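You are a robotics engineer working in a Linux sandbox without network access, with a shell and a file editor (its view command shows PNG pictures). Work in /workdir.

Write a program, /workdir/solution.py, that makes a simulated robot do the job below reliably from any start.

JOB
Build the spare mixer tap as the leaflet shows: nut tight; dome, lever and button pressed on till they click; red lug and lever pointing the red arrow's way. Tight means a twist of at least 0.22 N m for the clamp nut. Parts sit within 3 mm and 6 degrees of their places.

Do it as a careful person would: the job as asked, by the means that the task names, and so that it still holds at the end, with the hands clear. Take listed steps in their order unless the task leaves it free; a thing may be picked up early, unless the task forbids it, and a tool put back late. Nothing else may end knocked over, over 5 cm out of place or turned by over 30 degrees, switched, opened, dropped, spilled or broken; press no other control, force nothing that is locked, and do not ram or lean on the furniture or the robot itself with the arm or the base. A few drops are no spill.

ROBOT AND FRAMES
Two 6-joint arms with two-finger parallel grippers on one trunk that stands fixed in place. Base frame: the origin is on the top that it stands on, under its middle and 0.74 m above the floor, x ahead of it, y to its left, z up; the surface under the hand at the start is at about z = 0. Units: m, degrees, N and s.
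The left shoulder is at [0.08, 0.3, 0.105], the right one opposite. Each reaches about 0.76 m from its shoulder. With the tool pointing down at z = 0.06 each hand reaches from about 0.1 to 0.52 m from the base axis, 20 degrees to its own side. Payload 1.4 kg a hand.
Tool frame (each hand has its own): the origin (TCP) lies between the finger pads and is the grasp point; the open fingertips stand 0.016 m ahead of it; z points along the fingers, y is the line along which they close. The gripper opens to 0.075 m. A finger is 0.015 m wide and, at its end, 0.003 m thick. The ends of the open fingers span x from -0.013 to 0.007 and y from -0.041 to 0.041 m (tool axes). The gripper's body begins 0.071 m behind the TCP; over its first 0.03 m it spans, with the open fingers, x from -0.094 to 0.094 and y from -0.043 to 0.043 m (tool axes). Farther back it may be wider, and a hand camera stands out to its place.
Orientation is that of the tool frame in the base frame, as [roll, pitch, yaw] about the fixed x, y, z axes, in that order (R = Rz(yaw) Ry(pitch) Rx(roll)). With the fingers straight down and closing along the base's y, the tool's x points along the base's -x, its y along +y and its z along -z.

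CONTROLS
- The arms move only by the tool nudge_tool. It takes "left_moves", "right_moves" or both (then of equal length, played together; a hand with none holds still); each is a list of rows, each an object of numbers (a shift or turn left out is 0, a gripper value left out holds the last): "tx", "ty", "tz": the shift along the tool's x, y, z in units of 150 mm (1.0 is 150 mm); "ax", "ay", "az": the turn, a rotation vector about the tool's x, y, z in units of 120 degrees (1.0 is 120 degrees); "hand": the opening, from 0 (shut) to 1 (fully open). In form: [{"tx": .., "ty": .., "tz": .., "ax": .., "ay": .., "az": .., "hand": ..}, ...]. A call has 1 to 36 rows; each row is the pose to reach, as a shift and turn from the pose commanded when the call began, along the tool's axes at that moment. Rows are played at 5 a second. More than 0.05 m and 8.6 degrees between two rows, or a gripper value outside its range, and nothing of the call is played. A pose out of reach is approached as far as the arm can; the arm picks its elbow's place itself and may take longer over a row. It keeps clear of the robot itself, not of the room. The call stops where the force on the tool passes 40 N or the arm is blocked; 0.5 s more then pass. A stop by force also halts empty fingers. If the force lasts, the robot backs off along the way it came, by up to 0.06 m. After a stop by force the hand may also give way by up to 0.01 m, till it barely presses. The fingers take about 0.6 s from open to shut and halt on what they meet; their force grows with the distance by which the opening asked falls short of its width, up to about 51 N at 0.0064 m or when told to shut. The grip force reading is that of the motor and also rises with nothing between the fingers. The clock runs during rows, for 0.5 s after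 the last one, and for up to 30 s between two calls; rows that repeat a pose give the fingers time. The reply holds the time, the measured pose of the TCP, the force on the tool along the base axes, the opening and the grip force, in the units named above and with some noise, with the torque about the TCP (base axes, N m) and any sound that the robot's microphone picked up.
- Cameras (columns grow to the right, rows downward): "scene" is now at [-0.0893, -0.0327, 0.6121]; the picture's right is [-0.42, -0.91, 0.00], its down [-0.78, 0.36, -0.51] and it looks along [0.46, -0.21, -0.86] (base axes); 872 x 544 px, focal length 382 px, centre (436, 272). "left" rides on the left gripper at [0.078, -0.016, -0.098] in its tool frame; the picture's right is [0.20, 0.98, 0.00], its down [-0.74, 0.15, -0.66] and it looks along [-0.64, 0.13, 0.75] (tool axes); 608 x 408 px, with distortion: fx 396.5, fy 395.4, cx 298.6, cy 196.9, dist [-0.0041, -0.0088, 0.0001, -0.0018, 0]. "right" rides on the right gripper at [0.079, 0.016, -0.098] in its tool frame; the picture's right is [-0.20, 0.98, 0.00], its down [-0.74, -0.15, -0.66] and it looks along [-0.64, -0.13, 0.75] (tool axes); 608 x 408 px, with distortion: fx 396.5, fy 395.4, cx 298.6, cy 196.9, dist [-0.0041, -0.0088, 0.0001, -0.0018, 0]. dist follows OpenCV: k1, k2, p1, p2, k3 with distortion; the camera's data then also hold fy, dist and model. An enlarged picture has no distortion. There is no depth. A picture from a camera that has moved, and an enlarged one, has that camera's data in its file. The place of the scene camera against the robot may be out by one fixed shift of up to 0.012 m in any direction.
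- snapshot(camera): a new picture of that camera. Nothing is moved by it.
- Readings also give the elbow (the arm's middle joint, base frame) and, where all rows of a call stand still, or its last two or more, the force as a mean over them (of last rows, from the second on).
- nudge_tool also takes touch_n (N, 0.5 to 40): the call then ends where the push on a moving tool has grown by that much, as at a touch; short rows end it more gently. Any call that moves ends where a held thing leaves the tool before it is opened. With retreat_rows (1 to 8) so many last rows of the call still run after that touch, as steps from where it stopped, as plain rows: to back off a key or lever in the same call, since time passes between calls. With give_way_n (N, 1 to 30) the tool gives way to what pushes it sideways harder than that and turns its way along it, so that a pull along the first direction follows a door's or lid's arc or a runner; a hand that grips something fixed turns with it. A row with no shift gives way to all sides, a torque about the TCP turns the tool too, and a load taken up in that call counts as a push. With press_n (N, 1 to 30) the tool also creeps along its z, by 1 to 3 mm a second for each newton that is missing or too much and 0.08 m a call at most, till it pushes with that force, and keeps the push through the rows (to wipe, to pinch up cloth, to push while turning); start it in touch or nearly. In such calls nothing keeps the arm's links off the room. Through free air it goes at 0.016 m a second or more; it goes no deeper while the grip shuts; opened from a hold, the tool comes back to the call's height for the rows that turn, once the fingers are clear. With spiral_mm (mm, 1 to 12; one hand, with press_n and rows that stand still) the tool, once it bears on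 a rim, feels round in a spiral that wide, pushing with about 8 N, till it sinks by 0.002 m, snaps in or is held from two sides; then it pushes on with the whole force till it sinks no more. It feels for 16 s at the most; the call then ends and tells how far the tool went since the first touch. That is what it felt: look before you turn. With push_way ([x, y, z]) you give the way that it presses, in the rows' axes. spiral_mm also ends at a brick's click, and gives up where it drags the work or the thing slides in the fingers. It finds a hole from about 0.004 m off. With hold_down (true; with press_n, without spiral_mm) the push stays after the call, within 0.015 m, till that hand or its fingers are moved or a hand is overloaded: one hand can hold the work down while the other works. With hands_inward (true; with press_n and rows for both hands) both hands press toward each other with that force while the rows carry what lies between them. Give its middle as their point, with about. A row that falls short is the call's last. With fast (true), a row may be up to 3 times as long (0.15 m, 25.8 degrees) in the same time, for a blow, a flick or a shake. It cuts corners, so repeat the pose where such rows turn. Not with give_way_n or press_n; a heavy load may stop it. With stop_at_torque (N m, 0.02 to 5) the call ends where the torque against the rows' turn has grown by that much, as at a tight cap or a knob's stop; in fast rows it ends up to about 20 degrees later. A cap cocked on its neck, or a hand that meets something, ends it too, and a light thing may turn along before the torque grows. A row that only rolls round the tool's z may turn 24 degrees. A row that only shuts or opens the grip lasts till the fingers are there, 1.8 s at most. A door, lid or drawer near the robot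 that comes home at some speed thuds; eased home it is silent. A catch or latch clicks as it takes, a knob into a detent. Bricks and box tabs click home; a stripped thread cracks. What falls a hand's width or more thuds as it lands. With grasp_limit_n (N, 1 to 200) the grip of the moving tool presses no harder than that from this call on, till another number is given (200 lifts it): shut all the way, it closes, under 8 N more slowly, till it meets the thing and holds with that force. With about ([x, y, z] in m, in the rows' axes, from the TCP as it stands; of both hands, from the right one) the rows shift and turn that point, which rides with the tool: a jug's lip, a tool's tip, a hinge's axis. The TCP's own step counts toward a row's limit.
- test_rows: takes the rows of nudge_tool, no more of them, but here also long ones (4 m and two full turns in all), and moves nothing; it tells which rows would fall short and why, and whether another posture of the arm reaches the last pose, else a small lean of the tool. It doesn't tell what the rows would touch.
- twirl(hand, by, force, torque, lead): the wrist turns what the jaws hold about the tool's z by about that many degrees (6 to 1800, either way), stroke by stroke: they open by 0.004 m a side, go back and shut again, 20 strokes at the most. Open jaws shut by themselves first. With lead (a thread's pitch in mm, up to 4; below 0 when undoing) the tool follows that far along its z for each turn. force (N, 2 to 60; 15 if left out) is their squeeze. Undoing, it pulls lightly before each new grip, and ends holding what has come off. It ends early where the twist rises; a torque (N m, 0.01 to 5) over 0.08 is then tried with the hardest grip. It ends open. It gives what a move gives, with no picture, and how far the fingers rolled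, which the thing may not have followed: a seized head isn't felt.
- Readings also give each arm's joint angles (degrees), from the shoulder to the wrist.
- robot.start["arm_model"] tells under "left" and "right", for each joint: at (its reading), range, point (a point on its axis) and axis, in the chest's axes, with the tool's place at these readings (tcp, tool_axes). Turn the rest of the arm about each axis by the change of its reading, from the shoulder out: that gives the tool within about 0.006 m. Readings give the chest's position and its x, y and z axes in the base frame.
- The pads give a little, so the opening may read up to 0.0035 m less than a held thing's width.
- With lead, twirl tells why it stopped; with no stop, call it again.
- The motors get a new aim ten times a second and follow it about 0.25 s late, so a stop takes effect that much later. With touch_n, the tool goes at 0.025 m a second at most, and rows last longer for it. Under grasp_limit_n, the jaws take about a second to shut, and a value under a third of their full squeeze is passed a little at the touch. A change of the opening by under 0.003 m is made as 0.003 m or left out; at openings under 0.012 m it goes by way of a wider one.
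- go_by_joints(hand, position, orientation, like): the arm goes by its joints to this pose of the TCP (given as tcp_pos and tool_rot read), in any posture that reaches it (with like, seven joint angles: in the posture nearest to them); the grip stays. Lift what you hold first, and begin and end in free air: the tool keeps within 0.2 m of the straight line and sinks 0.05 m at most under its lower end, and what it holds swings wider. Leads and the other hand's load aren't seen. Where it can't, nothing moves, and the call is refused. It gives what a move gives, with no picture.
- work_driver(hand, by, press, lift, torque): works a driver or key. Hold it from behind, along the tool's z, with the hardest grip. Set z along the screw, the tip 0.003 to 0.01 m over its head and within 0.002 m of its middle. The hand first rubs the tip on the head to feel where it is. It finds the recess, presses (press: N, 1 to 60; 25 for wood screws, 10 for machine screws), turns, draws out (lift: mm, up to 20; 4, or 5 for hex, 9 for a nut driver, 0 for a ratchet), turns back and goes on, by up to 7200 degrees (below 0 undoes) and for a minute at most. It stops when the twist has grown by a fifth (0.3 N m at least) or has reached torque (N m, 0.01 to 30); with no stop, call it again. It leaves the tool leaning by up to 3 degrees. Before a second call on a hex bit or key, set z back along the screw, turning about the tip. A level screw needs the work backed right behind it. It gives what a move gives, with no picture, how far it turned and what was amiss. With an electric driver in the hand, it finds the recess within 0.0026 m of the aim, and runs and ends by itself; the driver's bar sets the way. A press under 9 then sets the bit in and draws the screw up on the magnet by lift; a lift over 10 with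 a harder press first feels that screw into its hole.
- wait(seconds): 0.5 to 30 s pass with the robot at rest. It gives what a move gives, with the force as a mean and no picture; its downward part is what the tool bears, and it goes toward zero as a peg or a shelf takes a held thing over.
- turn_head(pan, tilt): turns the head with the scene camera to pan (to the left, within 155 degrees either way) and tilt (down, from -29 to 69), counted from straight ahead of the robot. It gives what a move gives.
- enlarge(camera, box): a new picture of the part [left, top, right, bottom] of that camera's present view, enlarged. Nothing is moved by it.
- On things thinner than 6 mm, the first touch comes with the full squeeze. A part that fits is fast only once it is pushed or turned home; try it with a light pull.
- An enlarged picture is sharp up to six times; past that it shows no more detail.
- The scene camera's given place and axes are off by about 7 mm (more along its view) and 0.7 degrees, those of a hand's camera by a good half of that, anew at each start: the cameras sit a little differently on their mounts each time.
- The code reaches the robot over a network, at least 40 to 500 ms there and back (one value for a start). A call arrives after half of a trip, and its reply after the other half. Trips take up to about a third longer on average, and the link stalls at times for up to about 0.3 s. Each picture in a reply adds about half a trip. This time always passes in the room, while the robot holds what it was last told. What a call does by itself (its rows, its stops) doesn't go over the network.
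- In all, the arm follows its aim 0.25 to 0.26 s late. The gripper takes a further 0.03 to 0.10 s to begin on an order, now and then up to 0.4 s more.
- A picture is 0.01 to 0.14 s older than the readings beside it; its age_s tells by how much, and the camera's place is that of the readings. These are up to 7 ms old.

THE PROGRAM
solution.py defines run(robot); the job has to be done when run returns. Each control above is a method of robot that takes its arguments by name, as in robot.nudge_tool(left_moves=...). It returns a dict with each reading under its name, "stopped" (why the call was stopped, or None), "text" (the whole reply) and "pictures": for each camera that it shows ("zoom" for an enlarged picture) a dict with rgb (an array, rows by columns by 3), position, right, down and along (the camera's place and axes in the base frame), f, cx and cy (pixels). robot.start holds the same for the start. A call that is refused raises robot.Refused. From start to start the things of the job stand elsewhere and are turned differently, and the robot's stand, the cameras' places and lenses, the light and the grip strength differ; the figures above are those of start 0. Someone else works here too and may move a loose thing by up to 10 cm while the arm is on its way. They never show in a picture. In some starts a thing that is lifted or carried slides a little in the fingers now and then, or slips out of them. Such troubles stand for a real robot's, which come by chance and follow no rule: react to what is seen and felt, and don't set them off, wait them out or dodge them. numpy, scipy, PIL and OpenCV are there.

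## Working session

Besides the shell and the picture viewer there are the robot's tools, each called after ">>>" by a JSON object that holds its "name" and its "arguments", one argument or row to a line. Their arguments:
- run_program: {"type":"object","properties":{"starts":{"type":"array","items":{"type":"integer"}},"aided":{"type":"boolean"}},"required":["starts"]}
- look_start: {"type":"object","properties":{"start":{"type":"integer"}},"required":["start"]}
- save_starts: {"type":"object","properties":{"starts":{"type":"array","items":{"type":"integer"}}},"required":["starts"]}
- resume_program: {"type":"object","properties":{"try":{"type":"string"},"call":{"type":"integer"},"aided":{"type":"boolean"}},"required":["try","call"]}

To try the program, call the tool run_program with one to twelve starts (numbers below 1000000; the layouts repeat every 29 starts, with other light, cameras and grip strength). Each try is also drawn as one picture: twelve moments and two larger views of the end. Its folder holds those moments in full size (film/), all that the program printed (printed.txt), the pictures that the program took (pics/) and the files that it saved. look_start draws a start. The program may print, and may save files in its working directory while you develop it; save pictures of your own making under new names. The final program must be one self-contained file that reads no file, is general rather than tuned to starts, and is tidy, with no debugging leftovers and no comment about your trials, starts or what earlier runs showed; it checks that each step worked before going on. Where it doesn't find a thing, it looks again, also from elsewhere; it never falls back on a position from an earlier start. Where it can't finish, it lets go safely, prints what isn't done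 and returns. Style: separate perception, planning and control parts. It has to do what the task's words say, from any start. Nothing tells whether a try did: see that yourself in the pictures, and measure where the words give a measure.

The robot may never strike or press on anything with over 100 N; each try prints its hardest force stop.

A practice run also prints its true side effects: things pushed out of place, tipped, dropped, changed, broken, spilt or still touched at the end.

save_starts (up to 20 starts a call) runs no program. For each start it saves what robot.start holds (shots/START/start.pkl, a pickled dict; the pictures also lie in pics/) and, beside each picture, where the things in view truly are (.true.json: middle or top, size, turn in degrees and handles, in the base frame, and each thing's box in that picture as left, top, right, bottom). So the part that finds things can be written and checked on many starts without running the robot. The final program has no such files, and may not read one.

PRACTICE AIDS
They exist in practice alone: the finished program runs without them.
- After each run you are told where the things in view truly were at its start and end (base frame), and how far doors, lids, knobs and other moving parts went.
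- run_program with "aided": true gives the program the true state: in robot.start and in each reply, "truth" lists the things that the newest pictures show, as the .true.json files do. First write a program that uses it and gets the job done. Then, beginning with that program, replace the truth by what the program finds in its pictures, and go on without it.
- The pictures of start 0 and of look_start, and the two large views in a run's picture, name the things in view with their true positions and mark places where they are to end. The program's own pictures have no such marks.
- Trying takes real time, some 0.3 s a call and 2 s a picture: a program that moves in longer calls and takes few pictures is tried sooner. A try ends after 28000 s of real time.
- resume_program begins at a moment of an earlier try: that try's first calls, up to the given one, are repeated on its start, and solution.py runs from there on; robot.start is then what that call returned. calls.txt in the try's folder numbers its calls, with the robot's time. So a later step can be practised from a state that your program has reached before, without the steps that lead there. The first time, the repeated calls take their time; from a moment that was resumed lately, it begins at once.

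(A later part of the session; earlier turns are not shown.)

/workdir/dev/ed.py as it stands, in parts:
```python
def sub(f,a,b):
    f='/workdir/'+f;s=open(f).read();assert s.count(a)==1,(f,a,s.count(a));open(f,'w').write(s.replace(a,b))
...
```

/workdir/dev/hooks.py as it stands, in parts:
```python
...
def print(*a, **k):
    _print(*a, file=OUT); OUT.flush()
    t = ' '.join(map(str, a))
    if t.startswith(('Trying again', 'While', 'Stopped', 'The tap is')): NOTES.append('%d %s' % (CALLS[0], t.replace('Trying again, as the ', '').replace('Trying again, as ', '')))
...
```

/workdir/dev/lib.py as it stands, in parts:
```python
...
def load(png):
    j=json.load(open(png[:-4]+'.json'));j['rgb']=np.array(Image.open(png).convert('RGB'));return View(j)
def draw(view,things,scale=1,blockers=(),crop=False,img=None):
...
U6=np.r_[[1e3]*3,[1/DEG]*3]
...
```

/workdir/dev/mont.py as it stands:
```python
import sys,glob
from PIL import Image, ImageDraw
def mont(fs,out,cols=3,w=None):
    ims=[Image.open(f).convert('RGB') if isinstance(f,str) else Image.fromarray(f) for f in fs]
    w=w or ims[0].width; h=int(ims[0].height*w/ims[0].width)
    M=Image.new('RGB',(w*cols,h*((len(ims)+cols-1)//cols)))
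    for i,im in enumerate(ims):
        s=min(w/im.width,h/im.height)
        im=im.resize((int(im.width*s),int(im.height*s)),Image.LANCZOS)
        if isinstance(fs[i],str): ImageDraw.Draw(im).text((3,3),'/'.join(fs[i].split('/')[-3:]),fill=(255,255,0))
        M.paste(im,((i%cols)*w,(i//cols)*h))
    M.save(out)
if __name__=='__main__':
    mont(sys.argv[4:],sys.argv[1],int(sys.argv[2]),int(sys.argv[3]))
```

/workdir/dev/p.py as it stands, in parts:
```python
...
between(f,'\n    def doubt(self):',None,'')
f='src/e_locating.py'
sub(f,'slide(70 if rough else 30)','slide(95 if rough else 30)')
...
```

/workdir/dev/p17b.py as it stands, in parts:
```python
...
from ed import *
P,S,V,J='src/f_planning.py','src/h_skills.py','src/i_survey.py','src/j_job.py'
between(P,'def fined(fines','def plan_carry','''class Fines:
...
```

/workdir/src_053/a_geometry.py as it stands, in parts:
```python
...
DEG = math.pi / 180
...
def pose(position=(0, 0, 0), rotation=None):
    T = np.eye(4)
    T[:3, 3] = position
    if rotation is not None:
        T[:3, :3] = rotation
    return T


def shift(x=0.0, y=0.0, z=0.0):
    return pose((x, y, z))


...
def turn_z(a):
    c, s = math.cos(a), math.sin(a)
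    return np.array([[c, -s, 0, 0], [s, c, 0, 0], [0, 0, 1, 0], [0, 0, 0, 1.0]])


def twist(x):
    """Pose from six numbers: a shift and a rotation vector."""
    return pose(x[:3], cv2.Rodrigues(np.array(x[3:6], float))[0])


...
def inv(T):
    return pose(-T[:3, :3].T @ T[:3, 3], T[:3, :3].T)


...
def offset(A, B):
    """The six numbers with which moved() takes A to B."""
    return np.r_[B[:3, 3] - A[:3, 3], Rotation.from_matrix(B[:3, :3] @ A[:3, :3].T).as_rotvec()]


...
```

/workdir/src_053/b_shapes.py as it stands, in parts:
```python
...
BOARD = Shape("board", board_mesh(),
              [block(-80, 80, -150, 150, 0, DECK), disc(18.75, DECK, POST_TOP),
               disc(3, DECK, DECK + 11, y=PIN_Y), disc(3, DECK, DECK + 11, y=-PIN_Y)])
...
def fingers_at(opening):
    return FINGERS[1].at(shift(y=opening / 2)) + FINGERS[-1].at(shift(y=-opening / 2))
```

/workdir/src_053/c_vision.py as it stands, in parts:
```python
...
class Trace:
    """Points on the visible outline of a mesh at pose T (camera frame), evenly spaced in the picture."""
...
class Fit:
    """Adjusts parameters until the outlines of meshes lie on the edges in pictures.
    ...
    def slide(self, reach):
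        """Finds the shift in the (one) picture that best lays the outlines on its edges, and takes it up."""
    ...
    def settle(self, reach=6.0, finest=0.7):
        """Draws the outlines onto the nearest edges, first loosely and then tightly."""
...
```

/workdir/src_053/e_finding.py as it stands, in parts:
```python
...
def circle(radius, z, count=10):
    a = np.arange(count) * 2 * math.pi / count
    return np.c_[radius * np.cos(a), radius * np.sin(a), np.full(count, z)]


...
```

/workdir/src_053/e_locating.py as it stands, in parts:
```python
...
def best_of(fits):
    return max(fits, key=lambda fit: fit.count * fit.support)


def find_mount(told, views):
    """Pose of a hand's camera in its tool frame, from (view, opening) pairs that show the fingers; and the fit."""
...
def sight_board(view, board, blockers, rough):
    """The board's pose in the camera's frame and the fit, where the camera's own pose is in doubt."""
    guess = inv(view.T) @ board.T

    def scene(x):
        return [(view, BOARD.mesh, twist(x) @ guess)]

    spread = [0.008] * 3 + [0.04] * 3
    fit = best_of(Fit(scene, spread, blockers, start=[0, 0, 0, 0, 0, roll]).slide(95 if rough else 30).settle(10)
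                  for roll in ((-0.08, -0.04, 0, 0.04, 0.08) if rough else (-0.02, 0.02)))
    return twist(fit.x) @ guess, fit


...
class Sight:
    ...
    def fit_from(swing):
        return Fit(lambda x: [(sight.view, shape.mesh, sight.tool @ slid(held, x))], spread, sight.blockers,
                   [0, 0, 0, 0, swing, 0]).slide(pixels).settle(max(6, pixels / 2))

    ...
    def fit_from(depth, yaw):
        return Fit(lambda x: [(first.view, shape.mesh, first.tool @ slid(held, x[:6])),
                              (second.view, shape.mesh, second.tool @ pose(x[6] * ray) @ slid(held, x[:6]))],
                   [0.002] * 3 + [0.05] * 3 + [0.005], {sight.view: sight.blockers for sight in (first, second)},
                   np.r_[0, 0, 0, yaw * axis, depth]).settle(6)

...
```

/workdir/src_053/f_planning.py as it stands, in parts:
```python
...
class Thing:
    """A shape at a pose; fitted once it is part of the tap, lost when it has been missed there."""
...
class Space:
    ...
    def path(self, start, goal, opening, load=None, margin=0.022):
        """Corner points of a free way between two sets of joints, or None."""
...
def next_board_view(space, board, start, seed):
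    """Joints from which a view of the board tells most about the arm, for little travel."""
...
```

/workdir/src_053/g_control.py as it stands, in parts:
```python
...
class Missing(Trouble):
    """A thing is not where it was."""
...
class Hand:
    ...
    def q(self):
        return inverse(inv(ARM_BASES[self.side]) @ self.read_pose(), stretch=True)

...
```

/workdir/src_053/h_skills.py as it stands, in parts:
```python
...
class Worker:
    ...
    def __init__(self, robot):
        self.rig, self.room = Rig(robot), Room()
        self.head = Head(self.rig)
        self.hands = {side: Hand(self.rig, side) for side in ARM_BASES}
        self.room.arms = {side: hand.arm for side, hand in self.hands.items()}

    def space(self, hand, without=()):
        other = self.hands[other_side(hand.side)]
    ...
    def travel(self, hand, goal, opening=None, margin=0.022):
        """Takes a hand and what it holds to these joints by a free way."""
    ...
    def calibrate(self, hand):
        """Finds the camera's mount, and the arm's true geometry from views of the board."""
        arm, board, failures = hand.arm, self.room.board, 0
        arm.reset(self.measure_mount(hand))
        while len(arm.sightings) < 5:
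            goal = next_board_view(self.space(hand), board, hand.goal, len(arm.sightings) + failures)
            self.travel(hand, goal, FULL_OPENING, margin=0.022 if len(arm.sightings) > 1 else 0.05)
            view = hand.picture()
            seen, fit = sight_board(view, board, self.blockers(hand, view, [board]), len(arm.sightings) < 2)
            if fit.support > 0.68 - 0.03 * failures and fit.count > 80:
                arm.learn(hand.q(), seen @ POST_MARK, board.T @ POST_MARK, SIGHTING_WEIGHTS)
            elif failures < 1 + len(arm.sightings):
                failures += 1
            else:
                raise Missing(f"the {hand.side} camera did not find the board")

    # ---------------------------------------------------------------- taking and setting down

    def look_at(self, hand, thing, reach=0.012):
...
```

View /tmp/a.png

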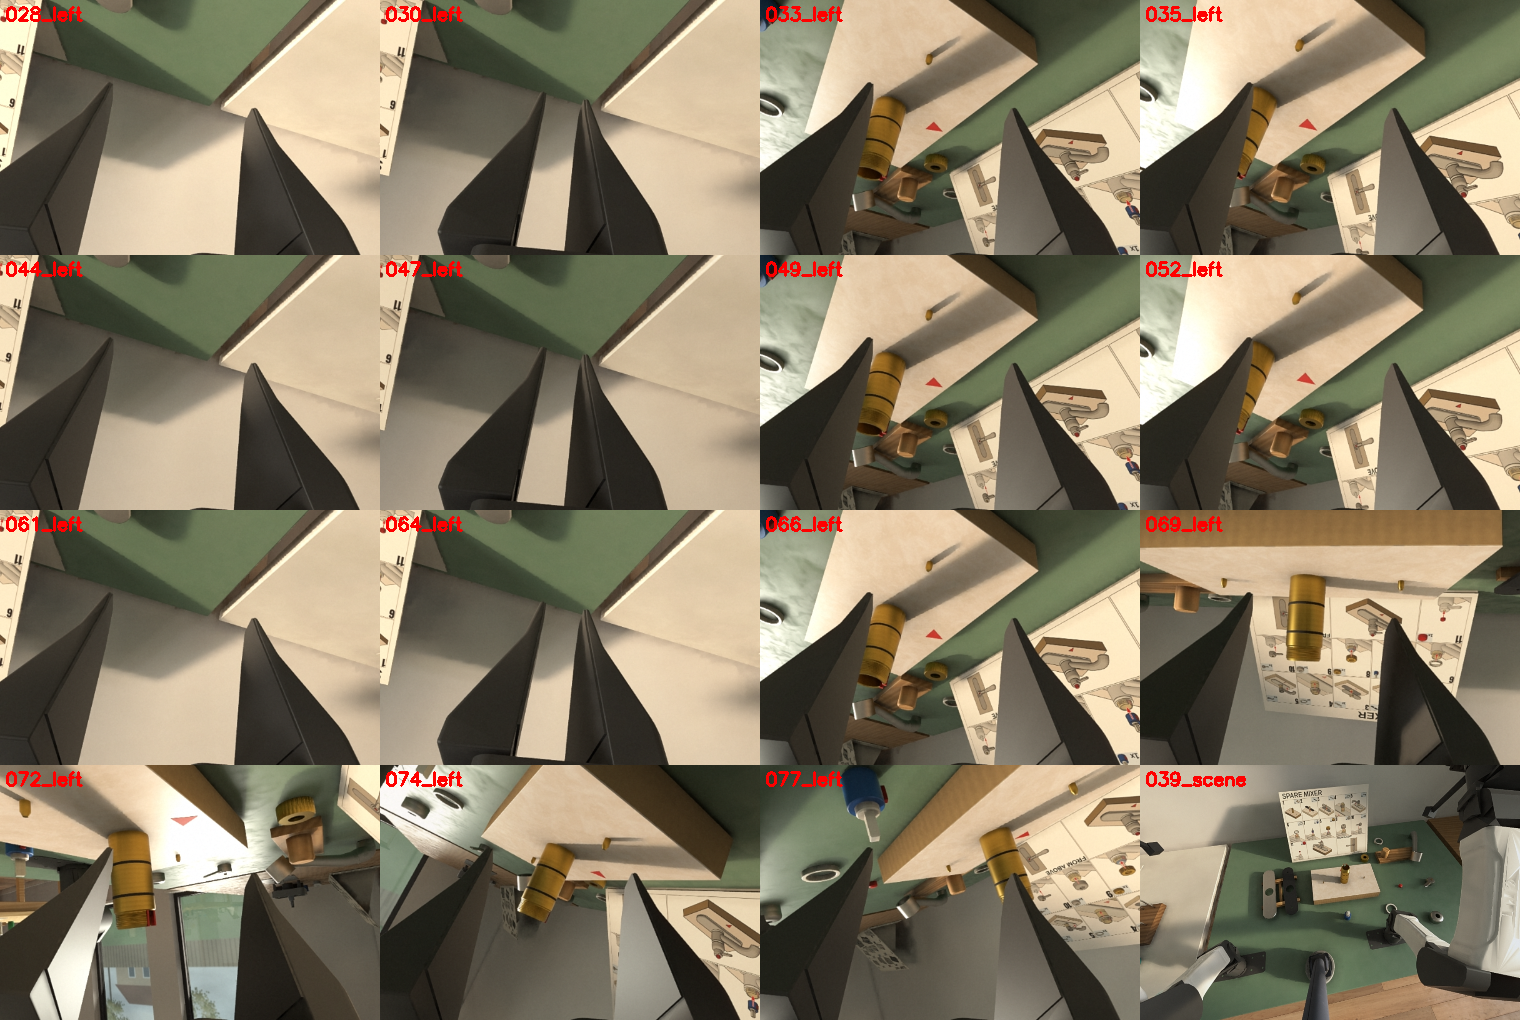

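```bash
cd /workdir && grep -n "^def \|^class " src/f_planning.py | tr '\n' ';' ; echo; sed -n '/^def camera_poses/,/^def next_search_view/p' src/f_planning.py | head -90; sed -n '/^def next_board_view/,/^def /p' src/f_planning.py; sed -n 60,140p dev/lib.py | grep -n "^def " 
```

```text
21:def other_side(side):;25:def distance(solids, points, radii=0.0):;47:def barred_gaps(side, q, opening, other_arm=()):;59:def ball_solids(centres):;65:class Thing:;78:class Room:;158:def apart(a, b):;163:def joined(corners):;168:def passable(a, b, free):;173:def grow_together(start, goal, free):;199:def shortened(corners, free):;213:class Space:;285:def viewpoints(space, mark, near, far, margin, seed, leans=(-0.3, 0.8)):;301:def behind_fingers(arm, q, points):;307:def witness_view(space, start, working, q_working, point, eye):;323:def next_search_view(space, cells, weights, seed):;342:def next_board_view(space, board, start, seed):;369:def opened(width):;373:def pinch(heading, lean, lowest, level, behind=0.0):;381:def lean_cost(lean):;385:class Grasps:;403:def round_grasps(width, depths, level, symmetric=True, fits=True):;418:def plate_grasps(width, depths):;426:def cartridge_grasps():;433:def spout_grasps():;446:def pickups(frame, width, past, headings=HEADINGS):;453:class Step:;470:def leaflet_steps():;494:def taking_costs(space, T, lift, grasps, chosen=slice(None), give=0.0):;505:def lag_of(q, asked):;510:def pressing_costs(space, T, force):;517:def fitting_costs(space, step, board, grips, widths, measured=False):;539:def family_costs(space, step, board):;547:def free_spots(room, thing, rest, yaws):;558:class Carry:;567:class Fines:;575:def fined(fines, side, grasps):;585:def plan_carry(room, thing, step, fines):;601:def plan_relays(room, thing, step, spaces, takes, fits):;641:def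 hand_solids(grip, width):;650:class Meeting:;696:def plan_hand_overs(room, thing, step, side, fines):;710:def plan_put_down(room, space, thing, step, grip, width):;726:def leading_run(cost, q):;732:def plan_stroke(space, T, grasps):;745:def swivel_arcs(room, spout, yaw):;758:def plan_swivel(space, arc, grips, widths, costs):;773:def hindrance(room, spout, yaw, steps, choice=1):;794:def best_spout_yaw(room, spout, steps, choice=1):;804:def plan_press(space, T, step):;
def next_board_view(space, board, start, seed):
    """Joints from which a view of the board tells most about the arm, for little travel."""
    arm, mark = space.arm, (board.T @ POST_MARK)[:3, 3]
    q = viewpoints(space, mark, 0.17, 0.3, 0.045 if len(arm.sightings) < 2 else 0.025, seed)
    if not len(q):
        raise Trouble("the board cannot be seen from anywhere")
    rim = apply(board.T, BOARD.skin[np.abs(BOARD.skin[:, 2] - DECK * MM) < 1e-4])
    seen = carried(np.linalg.inv(arm.tool(q) @ arm.mount), rim)
    share = (np.abs(seen[..., :2]) < seen[..., 2:] * (0.72, 0.48)).all(-1).mean(1)
    known = arm.sensitivity(np.array([s[0] for s in arm.sightings]).reshape(-1, 6), mark).reshape(-1, len(arm.x))
    J = arm.sensitivity(q, mark)
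    gain = np.linalg.slogdet(np.eye(len(arm.x)) + known.T @ known + J.transpose(0, 2, 1) @ J)[1]
    return q[np.argmax(gain - 0.8 * np.abs(q - start).max(1) + 12 * np.minimum(share, 0.75))]


# ======================================================================================
# PLANNING: the leaflet's steps, and the grasps with which each part gets home
# ======================================================================================

BACK_OFF = 0.045
HOVER = 0.007
PRESS_FORCES = (9, 14, 18, 22, 26, 30, 34)
MOST_LAG = 0.11
LEANS = np.arange(-30, 46, 5) * DEG
HEADINGS, ACROSS = np.arange(0, 360, 10) * DEG, (90 * DEG, 270 * DEG)


def opened(width):
1:def rectify(view,T,x0,x1,y0,y1,px=4,grid=10,gain=1):
17:def thing_of(t):
29:def layout(st):
37:def log(run):
39:def view_of(e):
43:def track(L,side,start):
53:def scatter(sets,out,cols=3,size=420):
63:def jr(r,side):
66:def items_from(run,name,ns,mesh,reach=.012,tilt=.006,yaw=.03):
76:def room_of(path):
```

```bash
cd /workdir && sed -n 280,342p src/f_planning.py; sed -n 85,140p dev/lib.py; cat runs/053_start209/pics/033_left.json | head -c 900; cat dev/hooks.py | head -70
```

```text
                alive = np.isfinite(cost)
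                cost[alive] += self.crowding(q[alive], np.broadcast_to(opening, cost.shape)[alive], give) / 2
        return cost


def viewpoints(space, mark, near, far, margin, seed, leans=(-0.3, 0.8)):
    """Sets of joints, in free air, at which the hand's camera sees a point from a distance in that range."""
    arm, chance, count = space.arm, np.random.default_rng(seed), 6000
    toward = mark - arm.base[:3, 3]
    R = (turns(2, math.atan2(toward[1], toward[0]) + chance.uniform(-1.3, 1.3, count))
         @ turns(1, -chance.uniform(*leans, count)) @ np.diag([-1.0, 1, -1]) @ turns(2, chance.normal(0, 0.3, count)))
    rays = unit(np.c_[chance.uniform(-0.3, 0.3, count), chance.uniform(-0.35, 0.0, count), np.ones(count)])
    T = np.tile(np.eye(4), (count, 1, 1))
    T[:, :3, :3] = R
    T[:, :3, 3] = mark - np.einsum("nij,nj->ni", R, apply(arm.mount, rays * chance.uniform(near, far, (count, 1))))
    q = arm.joints(T)
    q = q[arm.margin(q) > 4 * DEG][:600]
    heights = arm.balls(q, FULL_OPENING)[..., 2] - BALL_RADII
    return q[(space.gaps(q, FULL_OPENING).min(1) > margin) & (heights.min(1) > 0.075)]


def behind_fingers(arm, q, points):
    """For each set of joints, which of the points the open fingers hide from the hand's camera."""
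    local = carried(np.linalg.inv(arm.tool(q)), points)
    return fingers_at(FULL_OPENING).hides(arm.mount[:3, 3], local.reshape(-1, 3)).reshape(len(q), -1)


def witness_view(space, start, working, q_working, point, eye):
    """Joints from which the idle arm's camera sees a point of the tap past the working arm, and across the line
    from another eye; None if there are none."""
    q = np.vstack([viewpoints(space, point, 0.22, 0.5, 0.035, seed) for seed in range(2)])
    if not len(q):
        return None
    eyes = (space.arm.tool(q) @ space.arm.mount)[:, :3, 3]
    ways, far = unit(eyes - point), np.linalg.norm(eyes - point, axis=1)
    rays = point + np.linspace(0.04, 0.3, 14)[:, None, None] * ways
    gap = np.minimum(working.sight_gap(q_working, point, eyes), distance(working.solids[:-1], rays[:9]).min(0))
    hidden = behind_fingers(space.arm, q, point + 0.01 * UP + np.vstack([0.018 * CORNERS, 0.035 * CORNERS]))
    cost = (8 * hidden.mean(1) + 6 * np.clip(1 - gap / 0.025, 0, 2) + 5 * (ways @ unit(eye - point)) ** 2 + 3 * far
            + 2 * ways[:, 2] ** 2 + 0.4 * np.abs(q - start).max(1) + 3 * (space.sight_gap(q, point) < 0.04))
    return q[cost.argmin()]


def next_search_view(space, cells, weights, seed):
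    """Joints from which the hand's camera sees most of these weighted points, and the worth of that view. A slanting
    look is worth little, as the mat glares in it."""
    arm, chance, best = space.arm, np.random.default_rng(seed), (0.0, None)
    odds = weights / (0.1 + np.linalg.norm(cells - arm.base[:3, 3], axis=1)) ** 3
    q = np.vstack([viewpoints(space, cells[k], 0.2, 0.42, 0.02, seed + k, (-0.8, 0.5))[:25]
                   for k in chance.choice(len(cells), 8, p=odds / odds.sum())])
    for joints, camera in zip(q, arm.tool(q) @ arm.mount):
        seen = apply(inv(camera), cells)
        x, y = seen[:, :2].T / np.maximum(seen[:, 2], 1e-3)
        shown = np.flatnonzero((np.abs(x) < 0.6) & (y > -0.36) & (y < 0.05) & (np.linalg.norm(seen, axis=1) < 0.55))
        ways = camera[:3, 3] - cells[shown]
        rays = cells[shown] + 0.004 * UP + np.linspace(0, 0.75, 12)[:, None, None] * ways
        worth = weights[shown] * np.clip((unit(ways)[:, 2] - 0.5) / 0.35, 0.05, 1)
        gain = worth[distance(space.solids + space.column, rays).min(0) > 0.003].sum() if len(shown) else 0.0
        best = max(best, (gain, joints), key=lambda entry: entry[0])
    return best


def next_board_view(space, board, start, seed):
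    T=pose(t['centre'])@R@pose(-mid)
    if sh is not SPOUT and t['tilt']<3: T[2,3]=t['foot_top_z'][0]
    return Thing(sh,T)
def layout(st):
    out=[]
    for c in('scene','left','right'):
        for t in json.load(open(f'/workdir/shots/{st}/pics/000_{c}.true.json'))['things']:
            if t['name'] in TRUE_SHAPES and abs(t['centre'][1])<.8 and not any(o['name']==t['name'] and o['centre']==t['centre'] for o in out): out.append(t)
    return [thing_of(t) for t in out]
U6=np.r_[[1e3]*3,[1/DEG]*3]
SHAPES={s.name:s for s in TRUE_SHAPES.values()}
def log(run):
    L=pickle.load(open(sorted(glob.glob(f'/workdir/runs/{run}*'))[0]+'/log.pkl','rb'));return L
def view_of(e):
    p=dict(e['pic']);p['rgb']=cv2.imdecode(p['rgb'],1);v=View(p)
    if 'C' in e:v.T=e['C']
    return v
def track(L,side,start):
    """per nudge: commanded joints of all rows, measured joints after"""
    aim=tool_of(start,side);out=[];B=inv(ARM_BASES[side])
    for e in L:
        rows=e['args'].get(side+'_moves')
        if e['name']!='nudge_tool' or not rows:continue
        P=[aim@twist(np.array([r[k] for k in ROW_KEYS])*ROW_UNITS) for r in rows]
        m=tool_of(e['r'],side);out.append((e['n'],inverse(B@np.array([aim]+P),True),inverse(B@m,True),e))
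        aim=m if e['r']['stopped'] else P[-1]
    return out
def scatter(sets,out,cols=3,size=420):
    ims=[]
    for title,x,y,xr,yr in sets:
        im=np.full((size*2//3,size,3),255,np.uint8);H,W=im.shape[:2]
        fx=lambda v:int((v-xr[0])/(xr[1]-xr[0])*W);fy=lambda v:int(H-(v-yr[0])/(yr[1]-yr[0])*H)
        for g in np.linspace(*xr,9):cv2.line(im,(fx(g),0),(fx(g),H),(225,225,225));cv2.putText(im,'%.2g'%g,(fx(g),H-3),0,.35,(0,0,0))
        for g in np.linspace(*yr,9):cv2.line(im,(0,fy(g)),(W,fy(g)),(225,225,225));cv2.putText(im,'%.2g'%g,(2,fy(g)),0,.35,(0,0,0))
        for a,b in zip(x,y):cv2.circle(im,(fx(np.clip(a,*xr)),fy(np.clip(b,*yr))),2,(200,0,0),-1)
        cv2.putText(im,title,(40,15),0,.5,(0,0,200));ims.append(im)
    mont(ims,out,cols,size)
def jr(r,side):
    a=np.array(r[side+'_joint angles']);s=-1 if side=='left' else 1
    return np.array([s*a[0],a[1],a[3]-90,a[4],s*(90-a[5]),s*a[6]])*DEG
def items_from(run,name,ns,mesh,reach=.012,tilt=.006,yaw=.03):
    L=log(run);out=[]
    for n in ns:
        e=L[[x['n'] for x in L].index(n)];v=view_of(e);W=e['world'];fing=(fingers_at(e['opening']),inv(e['mount']))
        ld=W['loads'].get(e['side'])
        if ld and W['things'][ld[0]][0]==name:T=e['C']@inv(e['mount'])@ld[1];tl=.08
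        else:T=min([t[1] for t in W['things'] if t[0]==name],key=lambda T:norm(T[:3,3]-apply(e['C']@inv(e['mount']),[0,0,.05])));tl=tilt
        T,f=locate(v,mesh,T,[reach/2]*3+[tl,tl,yaw],[fing],reach)
        out.append(dict(view=v,T=inv(v.T)@T,blockers=[fing],T0=T,n=n,e=e))
    return out
def room_of(path):
    st=pickle.load(open(glob.glob('/workdir/runs/'+path)[0],'rb'));room=Room()
    room.things=[Thing(SHAPES[n],T,f) for n,T,f in st['world']['things']];room.walls,room.mat,room.board=st['walls'],st['mat'],room.all(BOARD,True)[0]
    for s,(h,a) in st['hands'].items():
        room.arms[s]=object.__new__(ArmModel);room.arms[s].__dict__.update(a);room.arms[s].adopt(room.arms[s].x)
    return room,st
{"position": [0.2901, 0.0702, 0.2231], "right": [0.9102, 0.4113, -0.0482], "down": [0.2495, -0.4517, 0.8566], "along": [0.3306, -0.7917, -0.5138], "f": 396.5, "cx": 298.6, "cy": 196.9, "fy": 395.4, "dist": [-0.0041, -0.0088, 0.0001, -0.0018, 0], "model": "radial", "age_s": 0.046}

# ---------------- development hooks ----------------
import pickle, base64, zlib, traceback, time
np.set_printoptions(precision=2, suppress=True, linewidth=200)
LOG = []; CALLS = [0]; NOTES = []
OUT = open('out.txt', 'w'); _print = print
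def print(*a, **k):
    _print(*a, file=OUT); OUT.flush()
    t = ' '.join(map(str, a))
    if t.startswith(('Trying again', 'While', 'Stopped', 'The tap is')): NOTES.append('%d %s' % (CALLS[0], t.replace('Trying again, as the ', '').replace('Trying again, as ', '')))
SHAPES = {s.name: s for s in (BOARD, GASKET, PLATE, SPOUT, RING, CARTRIDGE, NUT, DOME, LEVER, BUTTON, STAND, LEAFLET, REST)}
U6 = np.r_[[1e3] * 3, [1 / DEG] * 3]
_call = Rig.call
def _logged(self, name, **a):
    r = _call(self, name, **a); CALLS[0] += 1
    e = {k: v for k, v in r.items() if k != 'pictures'}
    LOG.append(dict(n=CALLS[0], name=name, args=a, r=e))
    for c, p in r.get('pictures', {}).items():
        q = dict(p); q['rgb'] = cv2.imencode('.png', p['rgb'])[1]; LOG[-1]['pic'] = q
    x = [l for l in r['text'].split('\n') if l and not l.startswith(('left_', 'right_', 'chest', 'head', 'time', 'right joints', 'left joints', 'truth'))]
    if r['stopped'] or (x and name not in ('snapshot', 'enlarge')): print('  [%d %.1f] %s %s' % (CALLS[0], r['time_s'], r['stopped'], ' | '.join(x)[:300]))
    if self.readings['time_s'] > LIMIT: raise RuntimeError('dev time limit')
    return r
LIMIT = 1400
Rig.call = _logged
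_pic = Hand.picture
def _picture(self, around=None):
    v = _pic(self, around); v.n = CALLS[0]
    LOG[-1].update(C=v.T, side=self.side, mount=self.arm.mount, q=self.q(), opening=self.opening(), world=world_of(WORKER[0]))
    return v
Hand.picture = _picture
WORKER = [None]
def world_of(w):
    return dict(things=[(t.shape.name, t.T, t.fitted) for t in w.room.things],
                loads={s: (w.room.things.index(h.load), h.held) for s, h in w.hands.items() if h.load in w.room.things})
def draw_fit(tag, *fits):
    view = fits[0].scene(fits[0].x)[0][0]; im = view.rgb.copy()
    for f in fits:
        for t, hits in zip(getattr(f, 'traces', []), getattr(f, 'hits', [])):
            for p, h in zip(t.uv, hits):
                cv2.circle(im, (int(p[0] * 8), int(p[1] * 8)), 9, (0, 255, 255) if h else (255, 0, 255), -1, cv2.LINE_AA, 3)
    cv2.putText(im, '%d %s %s' % (CALLS[0], tag, ' '.join('%.2f' % f.support for f in fits)), (4, 18), 0, .6, (255, 255, 0), 2)
    cv2.imwrite('fit_%03d_%s.jpg' % (CALLS[0], tag), im[:, :, ::-1])
def wrap_fn(name, after):
    f = globals()[name]
    def g(*a, **k):
        r = f(*a, **k); after(r, *a, **k); return r
    globals()[name] = g
def wrap_method(cls, name, after=None, before=None):
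    f = getattr(cls, name)
    def g(*a, **k):
        if before: before(*a, **k)
        r = f(*a, **k)
        if after: after(r, *a, **k)
        return r
    setattr(cls, name, g)
def now(): return '[%d %.0fs]' % (CALLS[0], WORKER[0].rig.readings['time_s'])
wrap_fn('sight_board', lambda r, *a: (print(now(), 'board', '%.2f' % r[1].support, r[1].count, r[1].x * U6), draw_fit('board', r[1])))
wrap_fn('best_front', lambda r, v, p, *a: (print(now(), 'front', p.shape.name, '%.2f' % r[1].support, r[1].count, r[0][:3, 3] * 1e3, '%.0f %.0f' % (yaw_of(r[0]) / DEG, tilt_of(r[0]) / DEG), r[1].x * U6), draw_fit('front', r[1])))
wrap_fn('identify',lambda r,v,p,*a:(print(now(),'IDENT',p.shape.name,'%.2f'%r[1].support,r[1].count,r[0][:3,3]*1e3,'t%.0f'%(tilt_of(r[0])/DEG)),draw_fit('ident',r[1])) if a[-1] else None)
wrap_fn('find_mount', lambda r, told, views: print(now(), 'mount %.2f' % r[1].support, offset(told, r[0]) * U6))
def save_state(w, tag):
    sv = JOB[0].surveyor
    st = dict(calls=CALLS[0], world=world_of(w), lost=[t.lost for t in w.room.things], room={k: v for k, v in w.room.__dict__.items() if k not in ('things', 'board', 'arms')},
              walls=w.room.walls, mat=w.room.mat, head={k: v for k, v in w.head.__dict__.items() if k != 'rig'}, done=JOB[0].done,
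              surveyor=dict(mat_points=sv.mat_points, cells=sv.cells,odds=sv.odds),
              lenses={k: dict(v.__dict__, rgb=None, _slopes=None) for k, v in w.rig.lenses.items()},
              hands={s: ({k: v for k, v in h.__dict__.items() if k not in ('rig', 'arm', 'load')}, h.arm.__dict__) for s, h in w.hands.items()})
    pickle.dump(st, open('state_%03d_%s.pkl' % (CALLS[0], tag.replace(' ', '_')), 'wb'))
```

```bash
cd /workdir/dev && cat > t20a.py <<'E'
from lib import *
d='/workdir/runs/053_start209/pics/'
told=pose((0.078,-0.016,-0.098),np.array([[0.20,0.98,0],[-0.74,0.15,-0.66],[-0.64,0.13,0.75]]).T)
u,_,vt=np.linalg.svd(told[:3,:3]);told[:3,:3]=u@vt
board=Thing(BOARD,shift(.321,-.16,0)@turn_z(-2*DEG),True)
ims=[]
for (a,b),ns in((('028','030'),('033','035')),(('044','047'),('049','052')),(('061','064'),('066','069'))):
    m,f=find_mount(told,[(load(d+a+'_left.png'),.0749),(load(d+b+'_left.png'),.02)])
    print('mount',f.support,offset(told,m)*U6)
    for n in ns:
        v=load(d+n+'_left.png');v.T=v.told@inv(told)@m;v.fingers=[(fingers_at(.0749),inv(m))]
        t=time.time();seen,fit=sight_board(v,board,v.fingers,True)
        print(n,round(fit.support,2),fit.count,fit.x*U6,round(time.time()-t,2))
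        im=draw(v,[(BOARD.mesh,seen)],blockers=v.fingers)
        tr=Trace(v,BOARD.mesh,inv(v.T)@board.T,v.fingers)
        for p in tr.uv: cv2.circle(im,(int(p[0]),int(p[1])),1,(0,0,255),-1)
        ims.append(im)
mont(ims,'/tmp/a.png',3,520)
E
python t20a.py
```

```text
mount 0.6512096774193549 [-0.5085  1.2638  4.5318  0.337   0.4917 -0.7322]
033 0.31 67 [-3.7423  9.0458 -5.9024 -2.4589 -0.4775  4.726 ] 0.18
035 0.29 49 [-3.8906  0.0591 -3.9948 -3.8689  0.2065  0.9739] 0.16
mount 0.6410748560460653 [0.3792 3.032  4.348  0.5738 0.3117 0.0107]
049 0.28 61 [-5.0555  6.926  -5.4918 -2.909  -0.7097  3.2569] 0.18
052 0.25 42 [-3.5694  7.2872 -0.8136 -1.9065 -0.424   1.4309] 0.16
mount 0.6305609284332688 [-0.1637  2.4134  4.6498  0.5651  0.3183 -0.3344]
066 0.36 79 [-3.6378 12.3391 -3.4431 -2.1787 -0.9476  4.536 ] 0.17
069 0.94 226 [-13.0096   7.7668  -0.8823  -3.5374  -4.1046   0.4074] 0.16
```

View /tmp/a.png

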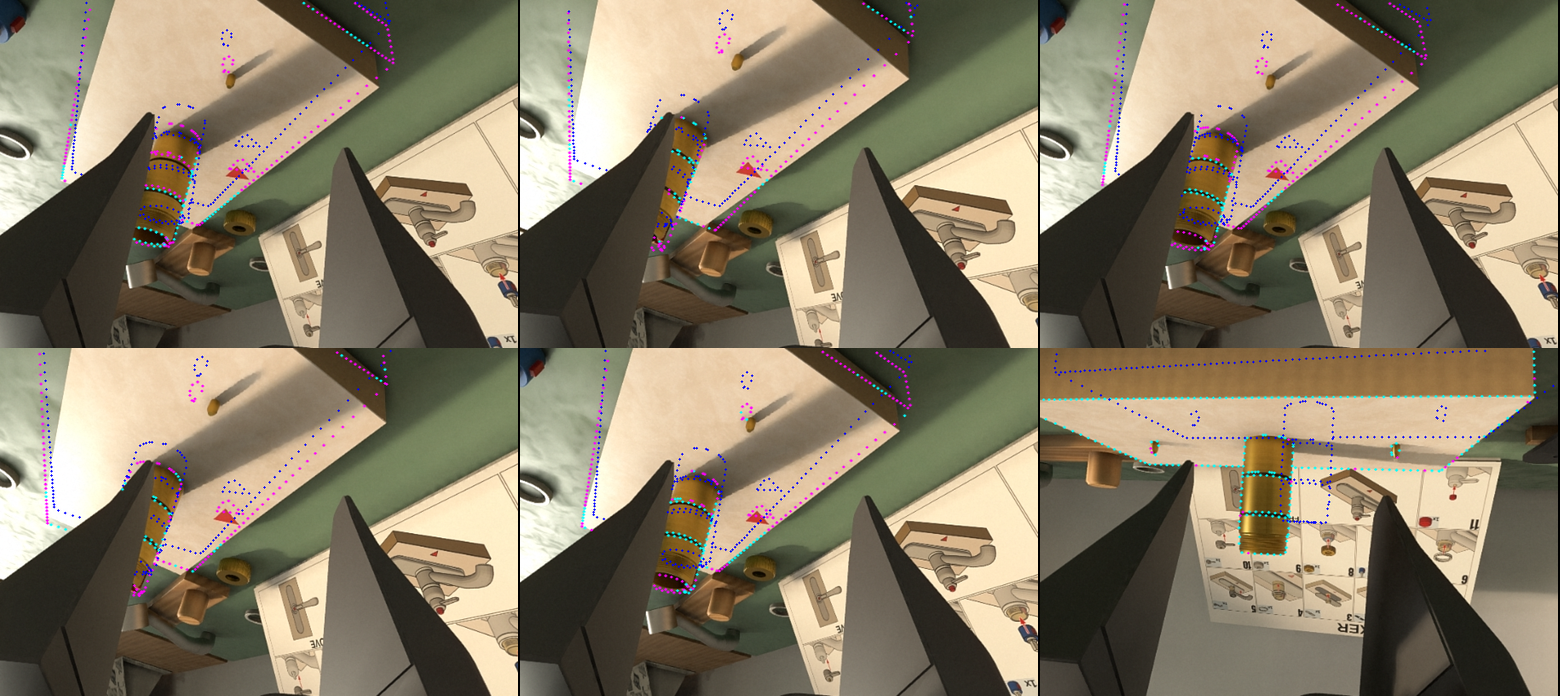

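```bash
cd /workdir && python - <<'E'
import sys
sys.path.insert(0,'dev')
from ed import *
f='src/e_locating.py'
sub(f,'''    spread = [0.008] * 3 + [0.04] * 3
    fit = best_of(Fit(scene, spread, blockers, start=[0, 0, 0, 0, 0, roll]).slide(95 if rough else 30).settle(10)
                  for roll in ((-0.08, -0.04, 0, 0.04, 0.08) if rough else (-0.02, 0.02)))
    return twist(fit.x) @ guess, fit
''','''    def fit_from(start):
        return Fit(scene, [0.008] * 3 + [0.04] * 3, blockers, start).slide(95 if rough else 30).settle(10)

    chance = np.random.default_rng(0)
    fit = best_of(fit_from([0, 0, 0, 0, 0, roll]) for roll in ((-0.08, -0.04, 0, 0.04, 0.08) if rough else (-0.02, 0.02)))
    for _ in range(60 if rough else 15):
        if fit.support > 0.7:
            break
        fit = best_of([fit, fit_from(fit.x * chance.integers(2) + chance.normal(0, (0.012, 0.012, 0.012, 0, 0, 0.05)))])
    return twist(fit.x) @ guess, fit
''')
E
cd dev && python t20a.py
```

```text
mount 0.6512096774193549 [-0.5085  1.2638  4.5318  0.337   0.4917 -0.7322]
033 0.93 231 [ 1.4219  9.6893 13.0114 -3.8097 -2.4651  6.6871] 0.39
035 0.91 178 [ 3.1333  8.407  12.9932 -3.6877 -2.5257  6.8129] 0.37
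mount 0.6410748560460653 [0.3792 3.032  4.348  0.5738 0.3117 0.0107]
049 0.92 229 [ 2.869   9.4552 12.8416 -3.8592 -3.0852  7.103 ] 0.36
052 0.91 168 [ 5.0826  8.4866 12.7156 -3.7518 -3.2022  7.1515] 0.18
mount 0.6305609284332688 [-0.1637  2.4134  4.6498  0.5651  0.3183 -0.3344]
066 0.95 228 [ 2.1975  9.5217 13.2274 -3.9289 -2.931   6.8135] 0.21
069 0.94 226 [-13.0096   7.7668  -0.8823  -3.5374  -4.1046   0.4074] 0.16
```

```bash
cd /workdir && python - <<'E'
import sys
sys.path.insert(0,'dev')
from ed import *
sub('src/e_locating.py','for _ in range(60 if rough else 15):','for _ in range(60 if rough else 0):')
f='src/f_planning.py'
sub(f,'''def next_board_view(space, board, start, seed):
    """Joints from which a view of the board tells most about the arm, for little travel."""
''','''def next_board_view(space, board, start, vain):
    """Joints from which a view of the board tells most about the arm, for little travel and not near those that
    were tried in vain."""
''')
sub(f,"0.045 if len(arm.sightings) < 2 else 0.025, seed)","0.045 if len(arm.sightings) < 2 else 0.025, len(arm.sightings) + len(vain))")
sub(f,'''    return q[np.argmax(gain - 0.8 * np.abs(q - start).max(1) + 12 * np.minimum(share, 0.75))]''',
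'''    gain -= sum(12 * (np.abs(q - tried).max(1) < 20 * DEG) for tried in vain)
    return q[np.argmax(gain - 0.8 * np.abs(q - start).max(1) + 12 * np.minimum(share, 0.75))]''')
f='src/h_skills.py'
sub(f,'''        self.room.arms = {side: hand.arm for side, hand in self.hands.items()}
''','''        self.room.arms = {side: hand.arm for side, hand in self.hands.items()}
        self.vain_views = {side: [] for side in self.hands}
''')
sub(f,"hand.goal, len(arm.sightings) + failures)","hand.goal, self.vain_views[hand.side])")
sub(f,'''            elif failures < 1 + len(arm.sightings):
                failures += 1
            else:
                raise Missing(f"the {hand.side} camera did not find the board")
''','''            else:
                failures += 1
                self.vain_views[hand.side].append(goal)
                if failures > 1 + len(arm.sightings):
                    raise Missing(f"the {hand.side} camera did not find the board")
''')
E
sed -n '/def calibrate/,/did not find/p' src/h_skills.py; grep -n "next_board_view" dev/*.py | head; cat dev/exp8.py; cat dev/common.py | head -80
```

```text
    def calibrate(self, hand):
        """Finds the camera's mount, and the arm's true geometry from views of the board."""
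        arm, board, failures = hand.arm, self.room.board, 0
        arm.reset(self.measure_mount(hand))
        while len(arm.sightings) < 5:
            goal = next_board_view(self.space(hand), board, hand.goal, self.vain_views[hand.side])
            self.travel(hand, goal, FULL_OPENING, margin=0.022 if len(arm.sightings) > 1 else 0.05)
            view = hand.picture()
            seen, fit = sight_board(view, board, self.blockers(hand, view, [board]), len(arm.sightings) < 2)
            if fit.support > 0.68 - 0.03 * failures and fit.count > 80:
                arm.learn(hand.q(), seen @ POST_MARK, board.T @ POST_MARK, SIGHTING_WEIGHTS)
            else:
                failures += 1
                self.vain_views[hand.side].append(goal)
                if failures > 1 + len(arm.sightings):
                    raise Missing(f"the {hand.side} camera did not find the board")
def run(robot): dev_main(robot,whole)
```

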